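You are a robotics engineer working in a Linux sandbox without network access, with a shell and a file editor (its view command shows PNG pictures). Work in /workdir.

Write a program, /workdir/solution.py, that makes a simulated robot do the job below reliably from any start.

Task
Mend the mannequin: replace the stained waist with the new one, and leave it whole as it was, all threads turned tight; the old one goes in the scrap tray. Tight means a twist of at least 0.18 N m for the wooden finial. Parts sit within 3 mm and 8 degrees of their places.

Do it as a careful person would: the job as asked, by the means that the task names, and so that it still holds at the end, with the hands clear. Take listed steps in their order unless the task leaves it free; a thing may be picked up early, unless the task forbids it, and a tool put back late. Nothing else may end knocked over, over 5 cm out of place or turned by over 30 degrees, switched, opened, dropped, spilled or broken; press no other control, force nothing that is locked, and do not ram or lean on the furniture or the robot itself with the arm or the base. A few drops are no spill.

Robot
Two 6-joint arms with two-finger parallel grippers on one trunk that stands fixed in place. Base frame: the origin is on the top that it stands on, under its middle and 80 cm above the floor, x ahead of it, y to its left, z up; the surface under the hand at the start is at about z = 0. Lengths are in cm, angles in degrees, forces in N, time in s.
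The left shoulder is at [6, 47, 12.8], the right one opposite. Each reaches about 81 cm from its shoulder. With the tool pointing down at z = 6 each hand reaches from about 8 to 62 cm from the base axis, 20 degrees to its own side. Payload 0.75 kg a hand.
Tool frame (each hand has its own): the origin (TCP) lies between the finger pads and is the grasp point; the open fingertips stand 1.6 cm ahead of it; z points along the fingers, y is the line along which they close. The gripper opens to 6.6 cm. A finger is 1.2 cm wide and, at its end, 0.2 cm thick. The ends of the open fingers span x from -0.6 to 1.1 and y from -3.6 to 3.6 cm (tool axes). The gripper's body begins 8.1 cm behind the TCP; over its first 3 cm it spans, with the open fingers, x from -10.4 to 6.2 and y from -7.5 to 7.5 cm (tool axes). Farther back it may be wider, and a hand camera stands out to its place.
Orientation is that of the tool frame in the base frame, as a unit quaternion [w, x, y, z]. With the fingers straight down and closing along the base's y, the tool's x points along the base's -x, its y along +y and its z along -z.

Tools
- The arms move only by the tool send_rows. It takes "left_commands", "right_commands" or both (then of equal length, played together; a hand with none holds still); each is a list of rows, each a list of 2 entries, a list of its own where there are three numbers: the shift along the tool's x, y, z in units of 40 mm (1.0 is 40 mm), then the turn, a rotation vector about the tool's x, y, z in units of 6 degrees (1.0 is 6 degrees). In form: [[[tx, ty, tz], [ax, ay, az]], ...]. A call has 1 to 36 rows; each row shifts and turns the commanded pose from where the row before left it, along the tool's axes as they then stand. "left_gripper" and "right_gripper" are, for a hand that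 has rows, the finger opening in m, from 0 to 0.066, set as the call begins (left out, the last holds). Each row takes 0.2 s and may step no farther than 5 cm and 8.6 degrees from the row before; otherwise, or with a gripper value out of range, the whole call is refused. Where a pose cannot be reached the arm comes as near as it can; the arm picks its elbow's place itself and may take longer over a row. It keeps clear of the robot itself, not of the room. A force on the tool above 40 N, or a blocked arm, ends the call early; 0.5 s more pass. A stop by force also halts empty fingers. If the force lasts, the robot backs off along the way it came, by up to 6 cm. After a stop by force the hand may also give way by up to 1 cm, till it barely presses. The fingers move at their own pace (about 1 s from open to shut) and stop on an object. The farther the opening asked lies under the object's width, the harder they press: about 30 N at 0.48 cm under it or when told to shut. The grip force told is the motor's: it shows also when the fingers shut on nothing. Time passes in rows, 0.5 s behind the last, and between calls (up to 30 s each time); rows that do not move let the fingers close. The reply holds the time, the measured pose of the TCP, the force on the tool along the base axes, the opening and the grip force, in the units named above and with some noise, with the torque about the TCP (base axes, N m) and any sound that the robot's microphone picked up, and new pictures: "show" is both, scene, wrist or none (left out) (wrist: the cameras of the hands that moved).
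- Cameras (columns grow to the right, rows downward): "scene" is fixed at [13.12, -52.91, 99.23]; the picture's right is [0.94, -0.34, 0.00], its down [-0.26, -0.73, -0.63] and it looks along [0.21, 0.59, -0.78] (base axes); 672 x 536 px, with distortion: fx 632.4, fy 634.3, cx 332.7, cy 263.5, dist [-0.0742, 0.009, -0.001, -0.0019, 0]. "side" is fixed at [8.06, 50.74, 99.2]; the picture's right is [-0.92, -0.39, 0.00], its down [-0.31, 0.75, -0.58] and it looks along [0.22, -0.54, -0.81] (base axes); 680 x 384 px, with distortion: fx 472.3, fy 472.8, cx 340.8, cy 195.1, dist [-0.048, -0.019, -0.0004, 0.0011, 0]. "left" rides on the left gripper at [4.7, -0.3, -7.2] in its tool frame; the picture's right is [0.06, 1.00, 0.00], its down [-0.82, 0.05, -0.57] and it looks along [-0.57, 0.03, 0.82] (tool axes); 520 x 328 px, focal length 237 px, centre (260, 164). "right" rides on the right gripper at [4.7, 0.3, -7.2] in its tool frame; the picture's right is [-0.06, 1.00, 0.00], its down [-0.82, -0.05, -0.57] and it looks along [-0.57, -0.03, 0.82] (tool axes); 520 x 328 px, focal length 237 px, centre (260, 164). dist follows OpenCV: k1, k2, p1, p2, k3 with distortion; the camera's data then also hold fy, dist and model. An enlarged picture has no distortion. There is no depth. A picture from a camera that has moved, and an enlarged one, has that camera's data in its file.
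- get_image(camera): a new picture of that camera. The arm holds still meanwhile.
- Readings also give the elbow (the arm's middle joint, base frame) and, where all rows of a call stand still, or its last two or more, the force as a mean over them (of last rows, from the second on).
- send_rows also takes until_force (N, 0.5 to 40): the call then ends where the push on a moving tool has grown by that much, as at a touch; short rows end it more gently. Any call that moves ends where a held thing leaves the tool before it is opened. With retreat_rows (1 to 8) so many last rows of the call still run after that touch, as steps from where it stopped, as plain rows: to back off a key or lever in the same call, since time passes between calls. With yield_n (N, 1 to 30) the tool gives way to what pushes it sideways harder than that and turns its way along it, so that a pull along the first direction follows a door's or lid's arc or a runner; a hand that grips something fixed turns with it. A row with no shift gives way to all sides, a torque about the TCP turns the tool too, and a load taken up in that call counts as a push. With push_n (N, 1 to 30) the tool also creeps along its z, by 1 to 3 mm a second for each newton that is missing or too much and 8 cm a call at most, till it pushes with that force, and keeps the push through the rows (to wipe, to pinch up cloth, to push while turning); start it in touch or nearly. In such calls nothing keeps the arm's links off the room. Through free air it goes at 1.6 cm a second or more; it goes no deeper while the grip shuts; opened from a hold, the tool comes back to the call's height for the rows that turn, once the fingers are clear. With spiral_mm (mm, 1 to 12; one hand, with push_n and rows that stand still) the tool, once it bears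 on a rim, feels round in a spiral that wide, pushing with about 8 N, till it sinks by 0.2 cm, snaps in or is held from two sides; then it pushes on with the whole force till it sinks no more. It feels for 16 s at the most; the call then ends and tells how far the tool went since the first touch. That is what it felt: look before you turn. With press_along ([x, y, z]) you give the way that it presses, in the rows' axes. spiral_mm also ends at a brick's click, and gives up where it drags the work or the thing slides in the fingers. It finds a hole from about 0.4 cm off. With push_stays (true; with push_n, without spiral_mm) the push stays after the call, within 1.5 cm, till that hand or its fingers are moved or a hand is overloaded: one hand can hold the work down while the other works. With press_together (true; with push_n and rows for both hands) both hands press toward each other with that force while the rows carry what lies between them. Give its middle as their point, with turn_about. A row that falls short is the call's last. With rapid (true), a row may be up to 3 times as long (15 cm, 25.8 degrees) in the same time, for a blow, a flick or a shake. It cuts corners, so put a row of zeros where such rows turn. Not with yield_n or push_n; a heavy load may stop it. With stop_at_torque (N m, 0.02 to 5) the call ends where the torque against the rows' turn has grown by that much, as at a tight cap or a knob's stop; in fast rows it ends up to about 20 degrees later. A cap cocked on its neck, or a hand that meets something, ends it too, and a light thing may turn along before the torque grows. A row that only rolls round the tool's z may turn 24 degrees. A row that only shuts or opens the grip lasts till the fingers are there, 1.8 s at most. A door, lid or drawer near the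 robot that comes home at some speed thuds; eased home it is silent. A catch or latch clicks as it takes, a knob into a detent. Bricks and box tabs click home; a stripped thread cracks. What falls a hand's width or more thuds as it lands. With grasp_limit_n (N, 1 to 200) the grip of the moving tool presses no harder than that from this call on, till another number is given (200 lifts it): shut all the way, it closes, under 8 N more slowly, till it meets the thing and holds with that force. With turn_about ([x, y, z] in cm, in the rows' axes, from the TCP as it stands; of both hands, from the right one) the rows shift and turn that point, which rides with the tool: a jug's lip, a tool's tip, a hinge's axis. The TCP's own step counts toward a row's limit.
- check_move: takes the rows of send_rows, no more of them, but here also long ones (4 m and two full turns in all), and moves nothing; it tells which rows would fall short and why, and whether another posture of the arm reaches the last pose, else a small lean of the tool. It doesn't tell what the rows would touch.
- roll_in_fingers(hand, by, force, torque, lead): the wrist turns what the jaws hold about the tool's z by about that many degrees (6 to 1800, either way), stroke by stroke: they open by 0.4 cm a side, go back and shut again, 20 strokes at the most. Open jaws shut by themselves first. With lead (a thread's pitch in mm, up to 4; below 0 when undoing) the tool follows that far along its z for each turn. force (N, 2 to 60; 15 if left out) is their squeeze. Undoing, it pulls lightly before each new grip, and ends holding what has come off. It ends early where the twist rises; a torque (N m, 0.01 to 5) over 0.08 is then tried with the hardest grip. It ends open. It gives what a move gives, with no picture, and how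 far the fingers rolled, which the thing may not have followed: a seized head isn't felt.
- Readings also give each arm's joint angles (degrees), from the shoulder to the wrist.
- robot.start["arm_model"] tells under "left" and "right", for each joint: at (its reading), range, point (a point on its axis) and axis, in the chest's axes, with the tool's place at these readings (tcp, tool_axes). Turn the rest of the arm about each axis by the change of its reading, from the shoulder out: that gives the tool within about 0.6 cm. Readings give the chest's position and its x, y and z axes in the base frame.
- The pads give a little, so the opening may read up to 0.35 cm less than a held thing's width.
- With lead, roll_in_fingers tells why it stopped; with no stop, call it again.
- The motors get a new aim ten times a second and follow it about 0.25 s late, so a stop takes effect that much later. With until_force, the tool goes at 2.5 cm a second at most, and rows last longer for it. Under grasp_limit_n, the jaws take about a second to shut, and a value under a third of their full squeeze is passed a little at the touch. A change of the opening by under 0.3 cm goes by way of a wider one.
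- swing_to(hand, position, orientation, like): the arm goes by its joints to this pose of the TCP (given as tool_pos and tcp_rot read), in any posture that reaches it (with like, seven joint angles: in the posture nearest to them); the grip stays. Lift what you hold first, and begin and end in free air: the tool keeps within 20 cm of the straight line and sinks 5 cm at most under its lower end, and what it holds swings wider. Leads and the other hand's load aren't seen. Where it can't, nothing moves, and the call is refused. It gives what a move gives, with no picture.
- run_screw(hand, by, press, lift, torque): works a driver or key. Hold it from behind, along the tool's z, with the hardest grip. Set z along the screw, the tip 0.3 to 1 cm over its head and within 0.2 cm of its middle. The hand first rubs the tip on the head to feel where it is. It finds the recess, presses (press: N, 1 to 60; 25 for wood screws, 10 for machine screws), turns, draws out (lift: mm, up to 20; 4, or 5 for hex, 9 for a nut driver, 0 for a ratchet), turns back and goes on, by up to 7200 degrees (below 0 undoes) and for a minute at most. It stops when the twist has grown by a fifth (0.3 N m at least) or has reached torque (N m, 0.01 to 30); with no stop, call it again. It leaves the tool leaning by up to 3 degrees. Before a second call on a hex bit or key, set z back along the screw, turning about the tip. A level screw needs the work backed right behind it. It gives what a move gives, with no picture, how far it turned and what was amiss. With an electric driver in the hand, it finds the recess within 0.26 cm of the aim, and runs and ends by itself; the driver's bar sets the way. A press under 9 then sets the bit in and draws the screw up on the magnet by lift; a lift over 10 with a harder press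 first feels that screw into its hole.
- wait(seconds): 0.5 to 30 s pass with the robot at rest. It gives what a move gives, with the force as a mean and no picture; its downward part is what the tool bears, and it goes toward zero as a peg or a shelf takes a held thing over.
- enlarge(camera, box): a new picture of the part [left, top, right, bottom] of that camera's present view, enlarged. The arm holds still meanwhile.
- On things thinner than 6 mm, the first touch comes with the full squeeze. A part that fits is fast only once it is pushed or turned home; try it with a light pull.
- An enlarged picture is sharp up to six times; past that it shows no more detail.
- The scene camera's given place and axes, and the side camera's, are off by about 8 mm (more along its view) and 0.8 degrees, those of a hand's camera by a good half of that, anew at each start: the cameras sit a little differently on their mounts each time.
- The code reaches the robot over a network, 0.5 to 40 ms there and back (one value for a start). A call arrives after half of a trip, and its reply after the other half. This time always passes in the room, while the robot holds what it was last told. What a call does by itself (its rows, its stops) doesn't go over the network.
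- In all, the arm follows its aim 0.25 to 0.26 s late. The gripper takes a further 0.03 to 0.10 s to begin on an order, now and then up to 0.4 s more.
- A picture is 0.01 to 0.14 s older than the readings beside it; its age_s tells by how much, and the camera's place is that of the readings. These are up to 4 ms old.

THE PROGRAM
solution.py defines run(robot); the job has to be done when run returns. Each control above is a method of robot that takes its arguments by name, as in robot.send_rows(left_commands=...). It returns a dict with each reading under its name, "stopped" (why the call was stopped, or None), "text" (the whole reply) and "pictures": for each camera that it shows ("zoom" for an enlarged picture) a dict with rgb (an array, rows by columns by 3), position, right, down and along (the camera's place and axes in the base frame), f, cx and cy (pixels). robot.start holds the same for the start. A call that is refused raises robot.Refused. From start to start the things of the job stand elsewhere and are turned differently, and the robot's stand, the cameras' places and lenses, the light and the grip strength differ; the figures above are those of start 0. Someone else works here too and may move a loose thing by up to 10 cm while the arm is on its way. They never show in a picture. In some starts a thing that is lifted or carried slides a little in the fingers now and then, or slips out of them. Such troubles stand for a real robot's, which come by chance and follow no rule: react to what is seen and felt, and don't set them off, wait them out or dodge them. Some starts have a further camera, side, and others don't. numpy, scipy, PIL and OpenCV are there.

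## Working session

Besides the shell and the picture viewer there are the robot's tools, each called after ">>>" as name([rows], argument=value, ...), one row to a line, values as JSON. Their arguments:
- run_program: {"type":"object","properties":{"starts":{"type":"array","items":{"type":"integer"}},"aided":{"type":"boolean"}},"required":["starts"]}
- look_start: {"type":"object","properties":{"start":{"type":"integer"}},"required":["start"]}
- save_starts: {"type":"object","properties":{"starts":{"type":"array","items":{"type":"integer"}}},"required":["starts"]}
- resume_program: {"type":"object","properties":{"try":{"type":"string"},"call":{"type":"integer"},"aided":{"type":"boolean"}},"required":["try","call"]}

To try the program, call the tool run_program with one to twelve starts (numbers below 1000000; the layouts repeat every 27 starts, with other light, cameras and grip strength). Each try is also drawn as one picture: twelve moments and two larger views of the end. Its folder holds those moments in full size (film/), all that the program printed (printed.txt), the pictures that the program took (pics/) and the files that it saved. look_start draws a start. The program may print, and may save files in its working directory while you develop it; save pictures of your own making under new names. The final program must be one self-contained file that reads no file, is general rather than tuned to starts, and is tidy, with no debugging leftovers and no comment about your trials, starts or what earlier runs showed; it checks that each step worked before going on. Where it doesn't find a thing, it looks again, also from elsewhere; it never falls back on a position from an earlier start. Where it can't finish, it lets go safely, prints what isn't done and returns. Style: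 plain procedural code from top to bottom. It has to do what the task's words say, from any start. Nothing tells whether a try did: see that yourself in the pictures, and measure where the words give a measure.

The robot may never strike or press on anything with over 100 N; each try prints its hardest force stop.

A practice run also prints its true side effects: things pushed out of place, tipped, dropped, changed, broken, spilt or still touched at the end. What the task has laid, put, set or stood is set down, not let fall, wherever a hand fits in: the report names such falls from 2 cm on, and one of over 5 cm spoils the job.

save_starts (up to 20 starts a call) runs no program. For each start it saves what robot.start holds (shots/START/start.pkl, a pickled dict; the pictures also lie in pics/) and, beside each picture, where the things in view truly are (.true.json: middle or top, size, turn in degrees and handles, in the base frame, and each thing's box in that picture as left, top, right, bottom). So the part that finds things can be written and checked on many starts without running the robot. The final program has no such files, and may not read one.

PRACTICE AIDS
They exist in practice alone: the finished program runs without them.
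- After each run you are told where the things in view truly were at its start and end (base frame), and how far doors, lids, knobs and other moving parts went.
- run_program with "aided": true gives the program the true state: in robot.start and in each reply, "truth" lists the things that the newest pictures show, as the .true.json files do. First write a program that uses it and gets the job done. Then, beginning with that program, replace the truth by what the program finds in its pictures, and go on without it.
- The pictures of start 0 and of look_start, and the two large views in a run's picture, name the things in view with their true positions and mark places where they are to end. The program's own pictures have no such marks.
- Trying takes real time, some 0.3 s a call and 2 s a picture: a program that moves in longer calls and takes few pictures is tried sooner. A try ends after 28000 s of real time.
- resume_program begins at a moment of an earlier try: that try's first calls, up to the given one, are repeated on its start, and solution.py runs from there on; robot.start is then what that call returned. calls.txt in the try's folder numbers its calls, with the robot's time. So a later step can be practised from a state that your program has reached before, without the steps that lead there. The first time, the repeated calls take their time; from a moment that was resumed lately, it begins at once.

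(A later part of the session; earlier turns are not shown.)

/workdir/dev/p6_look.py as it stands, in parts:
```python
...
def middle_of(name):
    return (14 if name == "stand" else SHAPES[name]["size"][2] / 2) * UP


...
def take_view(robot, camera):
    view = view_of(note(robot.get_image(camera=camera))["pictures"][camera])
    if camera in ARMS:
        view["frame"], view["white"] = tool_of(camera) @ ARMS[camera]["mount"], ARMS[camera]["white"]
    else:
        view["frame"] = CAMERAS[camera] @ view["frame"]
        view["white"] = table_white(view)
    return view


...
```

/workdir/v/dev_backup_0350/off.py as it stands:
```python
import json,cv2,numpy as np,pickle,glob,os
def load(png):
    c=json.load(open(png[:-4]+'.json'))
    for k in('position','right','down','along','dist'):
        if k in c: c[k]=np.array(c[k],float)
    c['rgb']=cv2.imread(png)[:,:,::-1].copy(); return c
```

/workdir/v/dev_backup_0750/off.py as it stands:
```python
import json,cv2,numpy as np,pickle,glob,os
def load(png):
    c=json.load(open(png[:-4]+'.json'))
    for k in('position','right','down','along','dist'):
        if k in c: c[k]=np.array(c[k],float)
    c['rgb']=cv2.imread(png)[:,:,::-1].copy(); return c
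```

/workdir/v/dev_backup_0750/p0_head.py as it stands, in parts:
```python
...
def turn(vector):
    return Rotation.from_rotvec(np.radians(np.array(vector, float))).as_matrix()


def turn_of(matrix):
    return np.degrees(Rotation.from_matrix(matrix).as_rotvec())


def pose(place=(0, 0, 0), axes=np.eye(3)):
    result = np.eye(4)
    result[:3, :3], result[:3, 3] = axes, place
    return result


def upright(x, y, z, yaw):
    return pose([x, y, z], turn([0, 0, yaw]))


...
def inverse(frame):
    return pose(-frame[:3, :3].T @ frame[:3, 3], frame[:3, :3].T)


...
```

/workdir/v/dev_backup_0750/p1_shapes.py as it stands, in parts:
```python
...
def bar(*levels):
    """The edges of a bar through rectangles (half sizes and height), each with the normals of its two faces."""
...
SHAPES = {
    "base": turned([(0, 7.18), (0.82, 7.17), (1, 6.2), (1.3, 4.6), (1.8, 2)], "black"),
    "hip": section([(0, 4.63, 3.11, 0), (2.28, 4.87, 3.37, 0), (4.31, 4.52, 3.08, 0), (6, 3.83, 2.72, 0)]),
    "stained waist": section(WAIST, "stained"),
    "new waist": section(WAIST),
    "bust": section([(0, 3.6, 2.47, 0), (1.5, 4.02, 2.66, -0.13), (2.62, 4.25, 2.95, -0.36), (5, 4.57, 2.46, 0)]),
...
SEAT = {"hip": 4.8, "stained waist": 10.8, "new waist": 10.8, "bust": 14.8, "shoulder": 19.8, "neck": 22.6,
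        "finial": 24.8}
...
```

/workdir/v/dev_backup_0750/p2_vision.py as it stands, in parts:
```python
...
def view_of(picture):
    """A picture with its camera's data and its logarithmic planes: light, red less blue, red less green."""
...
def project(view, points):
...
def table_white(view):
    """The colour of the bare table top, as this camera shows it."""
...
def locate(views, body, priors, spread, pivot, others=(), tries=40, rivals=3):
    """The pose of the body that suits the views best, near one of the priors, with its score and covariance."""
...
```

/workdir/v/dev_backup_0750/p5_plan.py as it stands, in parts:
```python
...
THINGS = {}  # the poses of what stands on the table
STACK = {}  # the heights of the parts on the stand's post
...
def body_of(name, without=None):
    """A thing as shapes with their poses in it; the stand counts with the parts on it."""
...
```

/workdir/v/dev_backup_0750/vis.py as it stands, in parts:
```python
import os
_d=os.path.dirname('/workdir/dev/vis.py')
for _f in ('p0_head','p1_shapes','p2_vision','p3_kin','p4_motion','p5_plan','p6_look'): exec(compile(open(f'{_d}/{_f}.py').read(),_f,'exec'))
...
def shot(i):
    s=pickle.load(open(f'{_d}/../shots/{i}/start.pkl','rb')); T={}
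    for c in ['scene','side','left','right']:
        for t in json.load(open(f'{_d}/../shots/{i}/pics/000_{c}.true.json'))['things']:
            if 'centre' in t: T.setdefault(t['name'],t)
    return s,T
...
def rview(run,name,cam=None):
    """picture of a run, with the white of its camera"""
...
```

View /workdir/v/a.png

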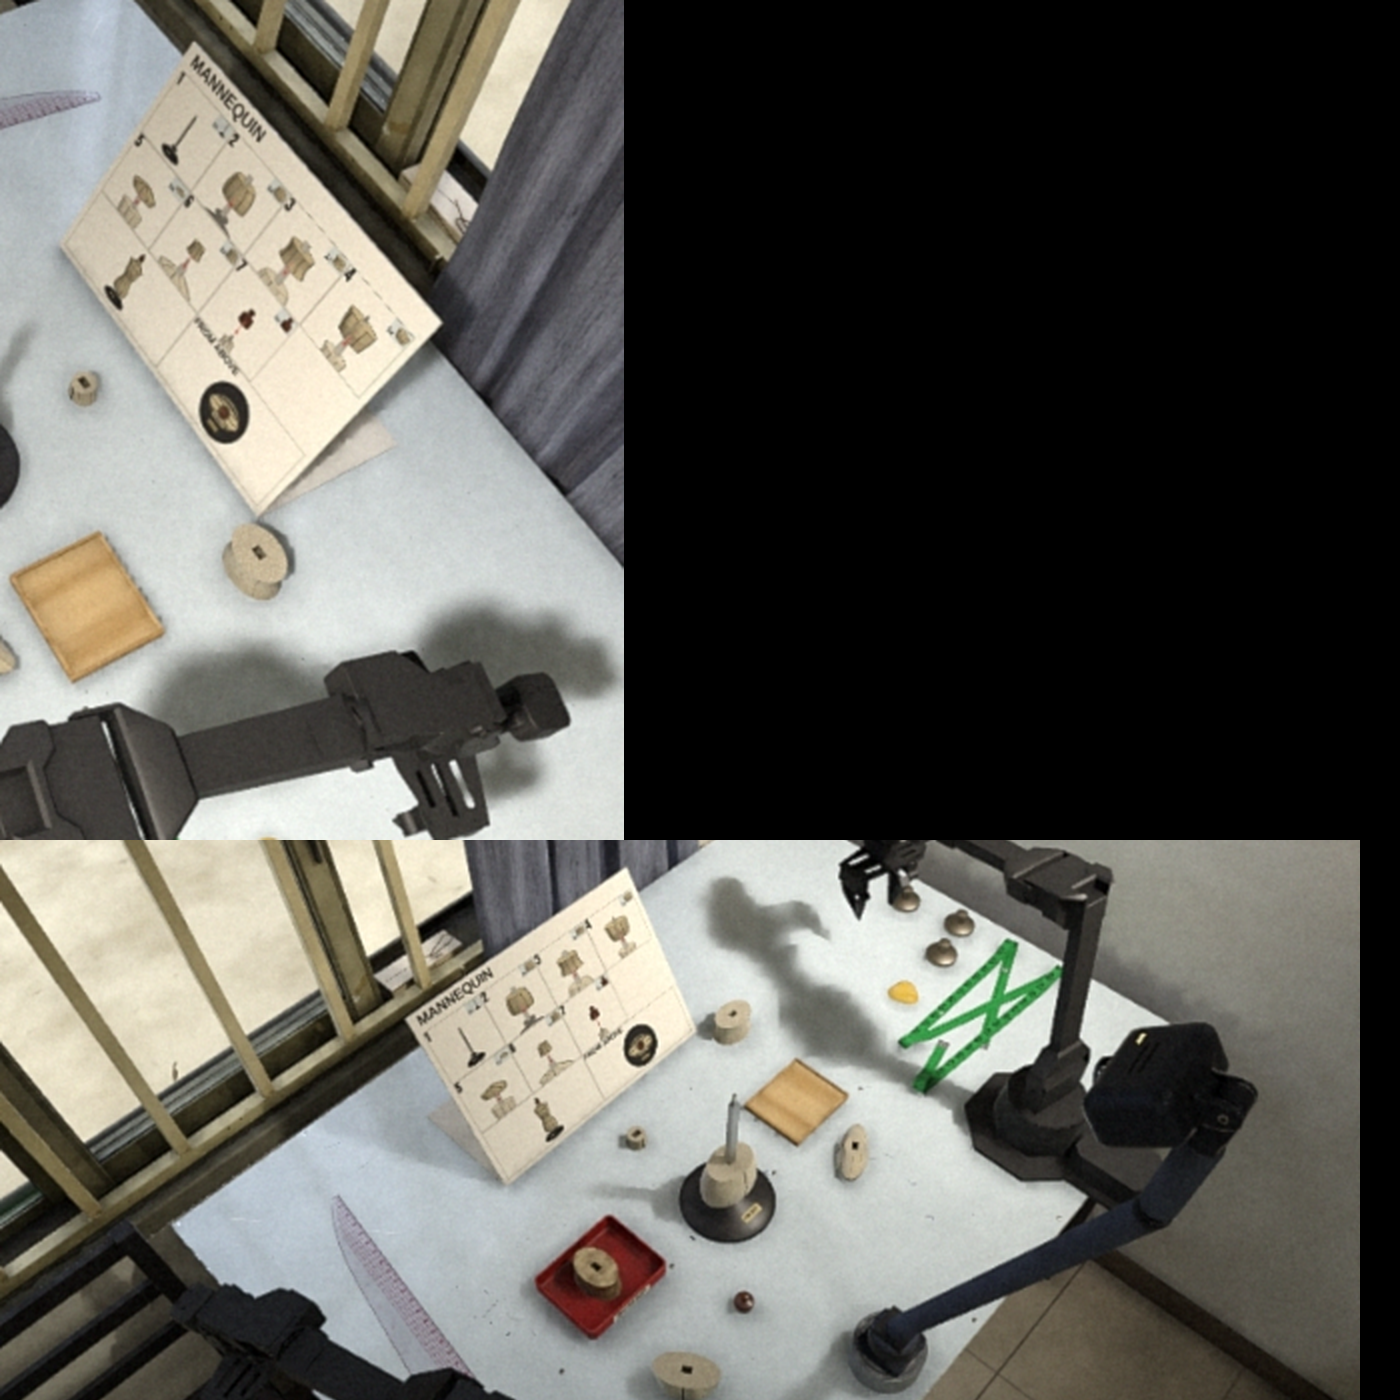

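```bash
cd /workdir && cat > dev/k2.py <<'E'
__file__='/workdir/dev/vis.py'; exec(open(__file__).read())
from scipy.optimize import least_squares
a=rview('034_start189','448_scene'); b=rview('034_start189','449_side')
P=[]
for u,v in (((390,182.5),(252,221.5)),((489,317),(347.5,146.5)),((580.5,221.5),(313,64.5)),((456.5,81.5),(202.5,138.5))):
    r=least_squares(lambda p:np.r_[project(a,p)-u,project(b,p)-v],[55,0,5]); print(r.x,r.fun); P.append(r.x)
ims=[]
for i in range(27):
    s,T=shot(i); v=view_of(s['pictures']['scene']); im=(v['rgb'][:,:,::-1]-20).astype(np.uint8).copy()
    dy=T['yellow tailor chalk']['centre'][1]+56.2
    q=project(v,np.array(P)+[0,dy,0]); cv2.polylines(im,[q.round().astype(np.int32)],True,(0,0,255),1)
    c=q.mean(0).astype(int); im=cv2.getRectSubPix(im,(260,300),(float(c[0])-15,float(c[1])+10)); cv2.putText(im,'%d %d'%(i,round(dy)),(5,20),0,.6,(0,255,0),2); ims.append(im)
ims.append(ims[0]*0)
cv2.imwrite('v/a.png',np.vstack([np.hstack(ims[k:k+7]) for k in range(0,28,7)]))
E
python3 dev/k2.py
```

```text
[59.31 16.02 -0.79] [-0.39  0.37 -0.48 -0.48]
[ 58.65 -25.96  -0.5 ] [-0.9   0.82 -1.38 -1.34]
[ 73.57 -26.36  25.73] [-0.39  0.42 -0.61 -0.72]
[74.22 15.98 25.54] [-0.21  0.23 -0.25 -0.3 ]
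```

View /workdir/v/a.png

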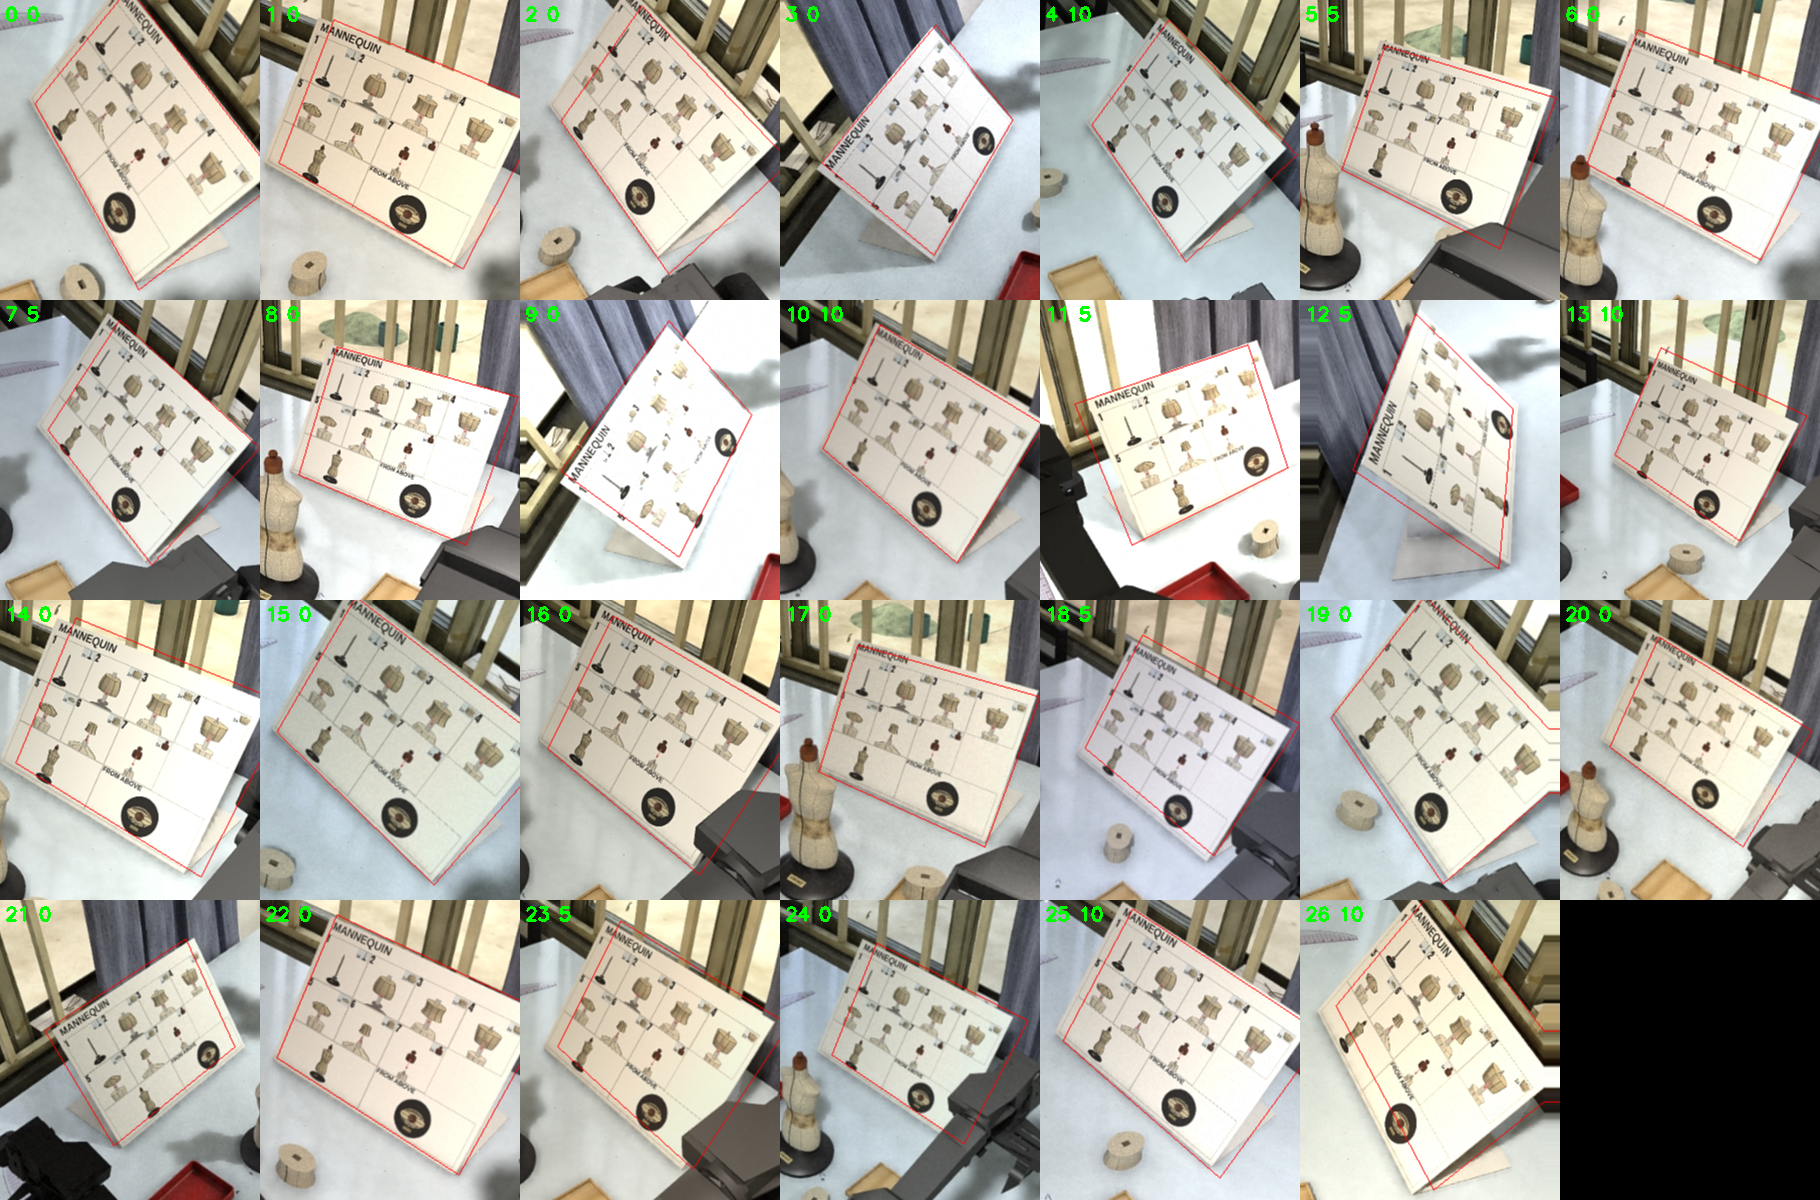

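```bash
cd /workdir && cat > dev/k3.py <<'E'
__file__='/workdir/dev/vis.py'; exec(open(__file__).read())
import time
SHAPES['placard']={"edges": bar((0.02, 21, 0), (0.02, 21, 29.7)), "blocks": [(1, 0, 14.85, 1, 21, 14.85)]}
def fit(views):
    priors=[pose([x,y,0],turn([0,30,0])) for x in (57,60) for y in range(-12,13,4)]
    return locate(views,body_of('placard'),priors,[2,2,0.6,0.5,0.7,1],(0,0,0),tries=6,rivals=6)
ims=[]
for i in range(int(sys.argv[1]),int(sys.argv[2])):
    s,T=shot(i); THINGS.clear(); STACK.clear(); STACK.update({n:z for n,z in SEAT.items() if n!='new waist'})
    c=T['mannequin stand']['centre']; stand=upright(c[0],c[1],0,T['mannequin stand']['yaw']); views=[]
    for cam in('scene','side'):
        v=view_of(s['pictures'][cam]); v['white']=table_white(v)
        seen,sc,_=locate([v],body_of('stand'),[stand],[1.5,1.5,1.5,.6,.6,1],middle_of('stand'))
        v['frame']=stand@inverse(seen)@v['frame']; views.append(v)
    dy=T['yellow tailor chalk']['centre'][1]+56.2; o=[]
    for vs in([views[0]],[views[1]],views):
        t=time.time(); F,sc,_=fit(vs); o.append('%s %s %.2f %.1fs'%(F[:3,3]-[0,dy,0],turn_of(F[:3,:3]).round(1),sc,time.time()-t))
    print(i,*o,sep=' | ',flush=True)
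E
nproc; for k in 0 7 14 21; do python3 dev/k3.py $k $((k+7)) > v/k3_$k.txt 2>&1 & done; wait; cat v/k3_0.txt v/k3_7.txt v/k3_14.txt v/k3_21.txt
```

```text
2
0 | [57.16 -4.51  1.74] [-0.  30.8 -0.3] 0.88 1.0s | [57.   -3.51  1.84] [ 0.  30.8 -0. ] 0.84 0.8s | [57.48 -4.13  0.99] [-0.  32.1 -0.1] 0.76 1.3s
1 | [56.67 -4.43  1.71] [-0.1 30.4 -0.9] 0.72 0.9s | [56.77 -2.5   2.18] [-0.6 30.5  0.7] 0.83 0.4s | [58.46 -4.01  0.58] [-0.4 31.4 -1.4] 0.57 1.2s
2 | [57.  -4.6  2.1] [ 0.2 30.5 -0.2] 0.87 0.7s | [57.02 -3.29  1.91] [-0.1 30.8 -0. ] 0.84 0.6s | [57.33 -4.2   1.53] [ 0.5 31.4  0.6] 0.72 1.0s
3 | [56.96 -3.01  2.02] [-0.2 30.7  0.3] 0.86 0.7s | [57.16 -4.54  1.42] [-0.1 30.9 -0.2] 0.74 0.5s | [58.74 -4.29  0.38] [-1.1 29.6 -1.3] 0.61 0.8s
4 | [57.17 -4.05  1.31] [-0.4 30.2  0.1] 0.82 0.7s | [57.39 -3.76  1.68] [-0.1 30.2 -0.7] 0.61 0.6s | [57.27 -3.95  1.17] [-0.4 30.4  0.1] 0.65 0.7s
5 | [56.66 -4.82  1.54] [ 0.1 29.7 -0.6] 0.73 0.6s | [57.09 -3.1   1.94] [-0.1 31.   0.4] 0.79 0.5s | [57.7  -4.18  0.96] [-0.4 31.9  0.8] 0.58 0.8s
6 | [56.58 -4.47  1.77] [-0.1 30.2 -0.6] 0.70 0.4s | [56.46 -3.2   2.2 ] [-0.3 30.6  0.1] 0.79 0.5s | [57.62 -4.11  1.26] [ 0.2 30.4  0.6] 0.53 0.4s
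7 | [56.87 -4.74  1.94] [-0.1 30.4 -0. ] 0.89 1.0s | [56.92 -3.25  1.86] [-0.1 30.4  0.3] 0.82 0.8s | [57.31 -4.19  1.39] [ 0.1 31.3  0.7] 0.72 1.2s
8 | [56.59 -4.6   1.82] [ 0.1 29.8 -0.5] 0.73 0.6s | [59.37 -5.18 -0.14] [-0.5 30.  -1. ] 0.70 0.6s | [57.9  -4.06  1.26] [ 0.3 30.3  1.1] 0.62 1.2s
9 | [56.9  -2.85  2.36] [-0.2 30.8  0.4] 0.74 0.7s | [57.18 -4.26  1.16] [-0.1 30.8 -0.1] 0.81 0.5s | [58.52 -3.66  0.66] [-0.  30.5  0.7] 0.53 0.8s
10 | [56.58 -5.02  2.14] [-0.  30.3 -0.5] 0.83 0.5s | [56.84 -3.5   1.78] [ 0.1 30.4  0.3] 0.75 0.6s | [57.3  -4.34  1.45] [ 0.3 31.1  0.8] 0.61 0.8s
11 | [56.39 -3.38  2.24] [-0.5 29.8  0.2] 0.61 0.5s | [59.37 -1.54  0.31] [-0.  29.9 -1.3] 0.49 0.5s | [57.33 -4.    1.39] [-1.  30.1 -1. ] 0.44 0.6s
12 | [57.42 -2.59  1.81] [ 0.  30.4  0.4] 0.80 0.6s | [57.44 -4.07  1.16] [ 0.1 29.7  0.2] 0.78 0.4s | [57.62 -3.8   0.97] [-0.2 31.4  0. ] 0.65 0.8s
13 | [56.94 -4.64  0.97] [-0.6 30.4 -0.9] 0.77 0.5s | [56.86 -3.27  2.4 ] [-0.1 31.   0.4] 0.80 0.3s | [58.8  -3.76  0.69] [-0.2 30.   0.4] 0.58 0.6s
14 | [56.72 -4.42  1.59] [-0.1 30.1 -0.4] 0.79 0.9s | [59.57 -6.01  0.  ] [-0.3 29.8  0.4] 0.62 0.8s | [57.8  -3.93  1.09] [ 0.2 30.1  0.8] 0.60 1.2s
15 | [56.92 -4.53  1.97] [-0.1 30.8 -0.7] 0.72 1.4s | [56.71 -3.28  2.73] [-0.2 30.9 -0.1] 0.83 0.9s | [58.03 -4.26  1.75] [ 0.4 29.7  0.2] 0.55 1.3s
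16 | [58.69 -3.59  0.8 ] [ 0.9 29.4  1.7] 0.67 0.7s | [56.72 -3.2   1.97] [-0.1 30.4  0.1] 0.77 0.7s | [57.77 -4.15  1.42] [ 0.5 29.6  0.7] 0.61 1.0s
17 | [56.44 -4.65  2.  ] [ 0.2 30.  -0.6] 0.73 0.5s | [56.52 -3.34  2.16] [-0.3 29.8  0.3] 0.75 0.4s | [57.21 -4.29  1.57] [ 0.3 30.8  0.8] 0.53 0.8s
18 | [56.73 -4.6   1.82] [-0.2 30.1 -0.2] 0.82 0.3s | [58.68 -3.84  1.18] [-0.9 29.3 -1. ] 0.73 0.4s | [58.42 -3.48  0.69] [ 0.2 30.6  1.8] 0.59 0.7s
19 | [58.32 -4.05  0.61] [-0.3 31.   1.9] 0.56 0.6s | [56.93 -3.06  1.7 ] [ 0.2 30.3  0.2] 0.73 0.5s | [57.78 -4.3   0.95] [ 0.2 30.1  0.8] 0.54 0.7s
20 | [56.46 -4.77  2.44] [ 0.2 30.9 -0.6] 0.81 0.5s | [57.04 -3.38  1.96] [ 0.1 30.8 -0.3] 0.81 0.3s | [57.4  -4.16  1.22] [ 0.2 32.7 -0.1] 0.67 0.8s
21 | [56.43 -3.22  2.63] [ 0.1 30.6 -0.4] 0.87 0.9s | [56.81 -4.72  2.11] [ 0.1 30.5 -0.4] 0.84 0.8s | [57.31 -4.31  1.46] [-0.1 33.  -0.8] 0.71 1.2s
22 | [56.63 -4.6   1.92] [-0.  30.5 -1. ] 0.80 1.1s | [56.84 -2.94  2.04] [-0.1 30.6  0.3] 0.77 0.8s | [57.89 -4.13  1.13] [ 0.5 30.1  0.6] 0.62 1.6s
23 | [56.68 -4.87  1.95] [-0.1 30.2 -0.2] 0.74 0.7s | [56.63 -3.51  1.91] [ 0.2 30.6  0.3] 0.76 0.6s | [57.19 -4.01  1.39] [ 0.1 32.5  0.2] 0.61 0.9s
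24 | [56.16 -4.98  2.64] [ 0.  30.2  0. ] 0.72 0.6s | [56.78 -3.36  1.8 ] [ 0.  30.3  0. ] 0.84 0.5s | [57.08 -3.96  1.55] [ 0.1 32.6  0.2] 0.57 0.8s
25 | [56.84 -4.17  1.92] [-0.2 30.6 -0. ] 0.83 0.6s | [57.02 -3.37  2.09] [-0.2 30.7  0.4] 0.86 0.6s | [57.42 -3.74  1.26] [-0.1 32.7  0.3] 0.72 0.9s
26 | [57.11 -4.78  1.43] [-0.2 30.7 -0.6] 0.90 0.7s | [56.97 -3.76  1.96] [ 0.1 30.8 -0.4] 0.77 0.4s | [57.81 -4.12  0.57] [ 0.1 30.9  0.3] 0.60 0.9s
27 | [57.02 -4.53  2.03] [ 0.1 30.7 -0.3] 0.86 0.3s | [56.72 -3.25  2.41] [-0.3 30.5  0.3] 0.87 0.3s | [57.36 -4.16  1.49] [ 0.4 31.6  0.5] 0.67 0.4s
```

```bash
cd /workdir && sed -i 's/bar((0.02, 21, 0), (0.02, 21, 29.7))/bar((0.02, 21.4, 0), (0.02, 21.4, 30.4))/' dev/k3.py && for k in 0 14; do python3 dev/k3.py $k $((k+14)) > v/k3_$k.txt 2>&1 & done; wait; cat v/k3_0.txt v/k3_14.txt
```

```text
0 | [58.07 -3.53 -0.28] [ 0.1 30.4 -0.2] 0.88 0.3s | [57.94 -4.56 -0.13] [-0.  30.4  0. ] 0.85 0.3s | [57.8  -3.94  0.23] [-0.3 29.8 -0.6] 0.73 0.4s
1 | [58.43 -3.5  -0.19] [-0.  30.3 -0.5] 0.73 0.3s | [57.87 -3.86  0.42] [-0.6 30.3  0.6] 0.84 0.2s | [58.21 -3.64 -0.02] [-0.1 29.9 -0.6] 0.60 0.4s
2 | [58.04 -3.55  0.14] [ 0.3 30.2 -0.1] 0.88 0.3s | [57.82 -4.35  0.17] [-0.1 30.4  0.1] 0.85 0.2s | [57.74 -3.89  0.53] [ 0.1 29.7 -0.3] 0.74 0.4s
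3 | [58.02 -4.21  0.05] [-0.3 30.5  0.2] 0.87 0.3s | [58.05 -3.6  -0.43] [-0.2 30.3 -0.6] 0.76 0.2s | [57.72 -3.86  0.42] [-0.1 30.   0.6] 0.68 0.4s
4 | [58.34 -2.73 -0.74] [-0.3 29.9  0.2] 0.83 0.3s | [58.17 -4.48  0.35] [ 0.1 30.   0.3] 0.66 0.2s | [57.22 -4.09  0.87] [-0.7 27.8 -0.6] 0.52 0.4s
5 | [58.4  -3.53  0.04] [ 0.2 29.8 -0.4] 0.74 0.3s | [57.99 -4.19  0.04] [-0.1 30.4  0.6] 0.81 0.2s | [57.91 -3.83  0.31] [-0.  29.9 -0.1] 0.61 0.4s
6 | [58.35 -3.5  -0.  ] [ 0.  30.2 -0.3] 0.71 0.3s | [57.91 -4.31  0.25] [-0.2 30.2  0.4] 0.83 0.2s | [57.95 -3.74  0.28] [-0.3 29.9 -0.9] 0.62 0.4s
7 | [57.99 -3.49  0.04] [ 0.  30.1  0.1] 0.89 0.3s | [57.97 -4.37  0.1 ] [-0.2 30.1  0.4] 0.84 0.2s | [57.71 -3.89  0.43] [-0.1 29.4 -0.1] 0.74 0.4s
8 | [58.44 -3.52  0.23] [ 0.1 29.9 -0.2] 0.74 0.3s | [58.67 -4.85 -0.43] [-0.2 30.2 -0. ] 0.73 0.2s | [58.16 -3.68  0.36] [ 0.1 29.6 -0.3] 0.68 0.4s
9 | [57.81 -3.94  0.43] [-0.2 30.5  0.4] 0.74 0.3s | [58.17 -3.24 -0.89] [-0.2 30.2 -0.3] 0.82 0.3s | [57.52 -3.67  0.79] [-0.  30.5  0.7] 0.58 0.4s
10 | [57.97 -3.71  0.26] [ 0.1 30.1 -0.3] 0.84 0.3s | [58.1  -4.5  -0.05] [ 0.  30.1  0.2] 0.76 0.3s | [57.79 -3.94  0.42] [ 0.1 29.4 -0.4] 0.68 0.4s
11 | [58.12 -4.54  0.51] [-0.5 29.8 -0. ] 0.62 0.3s | [57.81 -3.87  0.53] [ 0.3 29.6 -0.3] 0.54 0.3s | [57.83 -4.25  0.62] [-0.2 29.3  0.2] 0.49 0.4s
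12 | [57.73 -4.13  0.21] [-0.1 30.3  0.4] 0.80 0.3s | [58.36 -3.87 -0.49] [-0.  30.1 -0.1] 0.79 0.2s | [57.76 -4.12  0.23] [-0.1 30.2  0.4] 0.72 0.4s
13 | [58.56 -3.28 -0.86] [-0.5 30.3 -0.7] 0.78 0.3s | [58.   -4.08  0.41] [-0.1 30.6  0.4] 0.81 0.3s | [58.02 -4.14  0.4 ] [-0.5 30.5 -0.2] 0.51 0.4s
14 | [58.42 -3.27 -0.15] [-0.  30.1 -0. ] 0.79 0.3s | [58.   -4.2   0.23] [-0.2 29.9  0.6] 0.65 0.2s | [58.03 -3.54  0.16] [-0.3 29.9 -0.6] 0.65 0.4s
15 | [58.2  -3.73 -0.09] [-0.  30.4 -0.6] 0.73 0.3s | [57.85 -4.28  0.73] [-0.2 30.5 -0.1] 0.84 0.2s | [57.5  -3.98  1.07] [-0.  31.1 -0.5] 0.61 0.4s
16 | [58.11 -3.55  0.32] [ 0.2 30.  -0.2] 0.75 0.3s | [58.18 -4.56  0.06] [-0.1 30.   0.2] 0.80 0.2s | [57.91 -3.81  0.5 ] [ 0.1 29.4 -0.4] 0.67 0.4s
17 | [58.22 -3.56  0.42] [ 0.3 30.  -0.3] 0.74 0.2s | [58.13 -4.54  0.36] [-0.4 29.8  0.1] 0.76 0.2s | [57.7  -3.91  0.75] [ 0.1 29.8 -0.5] 0.59 0.4s
18 | [58.22 -3.31 -0.01] [-0.2 29.9  0. ] 0.83 0.3s | [58.15 -4.02  0.46] [-0.2 30.4  0.4] 0.84 0.2s | [57.96 -3.58  0.24] [-0.2 29.4 -0.4] 0.58 0.4s
19 | [58.1  -3.78  0.32] [ 0.1 30.2 -0.4] 0.78 0.3s | [58.06 -4.4  -0.06] [ 0.2 30.1  0.2] 0.75 0.2s | [58.02 -3.83  0.37] [ 0.2 30.  -0.5] 0.59 0.4s
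20 | [58.07 -3.7   0.14] [ 0.2 30.4 -0.6] 0.83 0.3s | [57.97 -4.54  0.08] [ 0.1 30.2 -0.1] 0.85 0.2s | [57.62 -4.    0.67] [ 0.3 29.7 -0.4] 0.73 0.4s
21 | [57.97 -4.6   0.38] [ 0.1 30.1 -0.4] 0.88 0.3s | [58.03 -3.73  0.24] [ 0.1 30.2 -0.3] 0.85 0.3s | [57.6  -4.16  0.8 ] [ 0.1 29.3 -0.4] 0.74 0.4s
22 | [58.29 -3.64 -0.01] [ 0.1 30.3 -0.7] 0.82 0.3s | [57.93 -4.21  0.29] [-0.2 30.3  0.3] 0.79 0.2s | [58.08 -3.8   0.17] [-0.  29.9 -0.8] 0.68 0.4s
23 | [58.05 -3.5   0.09] [ 0. 30.  0.] 0.74 0.3s | [58.01 -4.44  0.04] [ 0.2 30.2  0.3] 0.78 0.3s | [57.6  -4.26  0.56] [-0.2 28.5 -0.5] 0.66 0.4s
24 | [57.95 -3.62  0.43] [ 0.1 29.8  0.1] 0.74 0.3s | [58.03 -4.68 -0.01] [-0.  30.1 -0.1] 0.85 0.3s | [57.59 -4.03  0.69] [ 0.1 29.   0.2] 0.63 0.4s
25 | [58.34 -3.14 -0.18] [-0.1 30.2  0.2] 0.84 0.3s | [58.11 -4.28  0.12] [-0.3 30.3  0.4] 0.86 0.3s | [57.9  -3.54  0.35] [-0.5 29.7 -0.5] 0.64 0.4s
26 | [58.1  -3.55 -0.66] [-0.2 30.4 -0.5] 0.90 0.3s | [58.02 -4.63 -0.01] [ 0.  30.4 -0.4] 0.78 0.3s | [57.45 -4.48  0.64] [-0.5 29.1 -1.5] 0.58 0.4s
27 | [58.09 -3.58  0.02] [ 0.2 30.3 -0.2] 0.87 0.3s | [57.95 -4.16  0.48] [-0.3 30.1  0.4] 0.89 0.3s | [57.86 -3.87  0.42] [-0.1 29.7 -0.5] 0.70 0.4s
```

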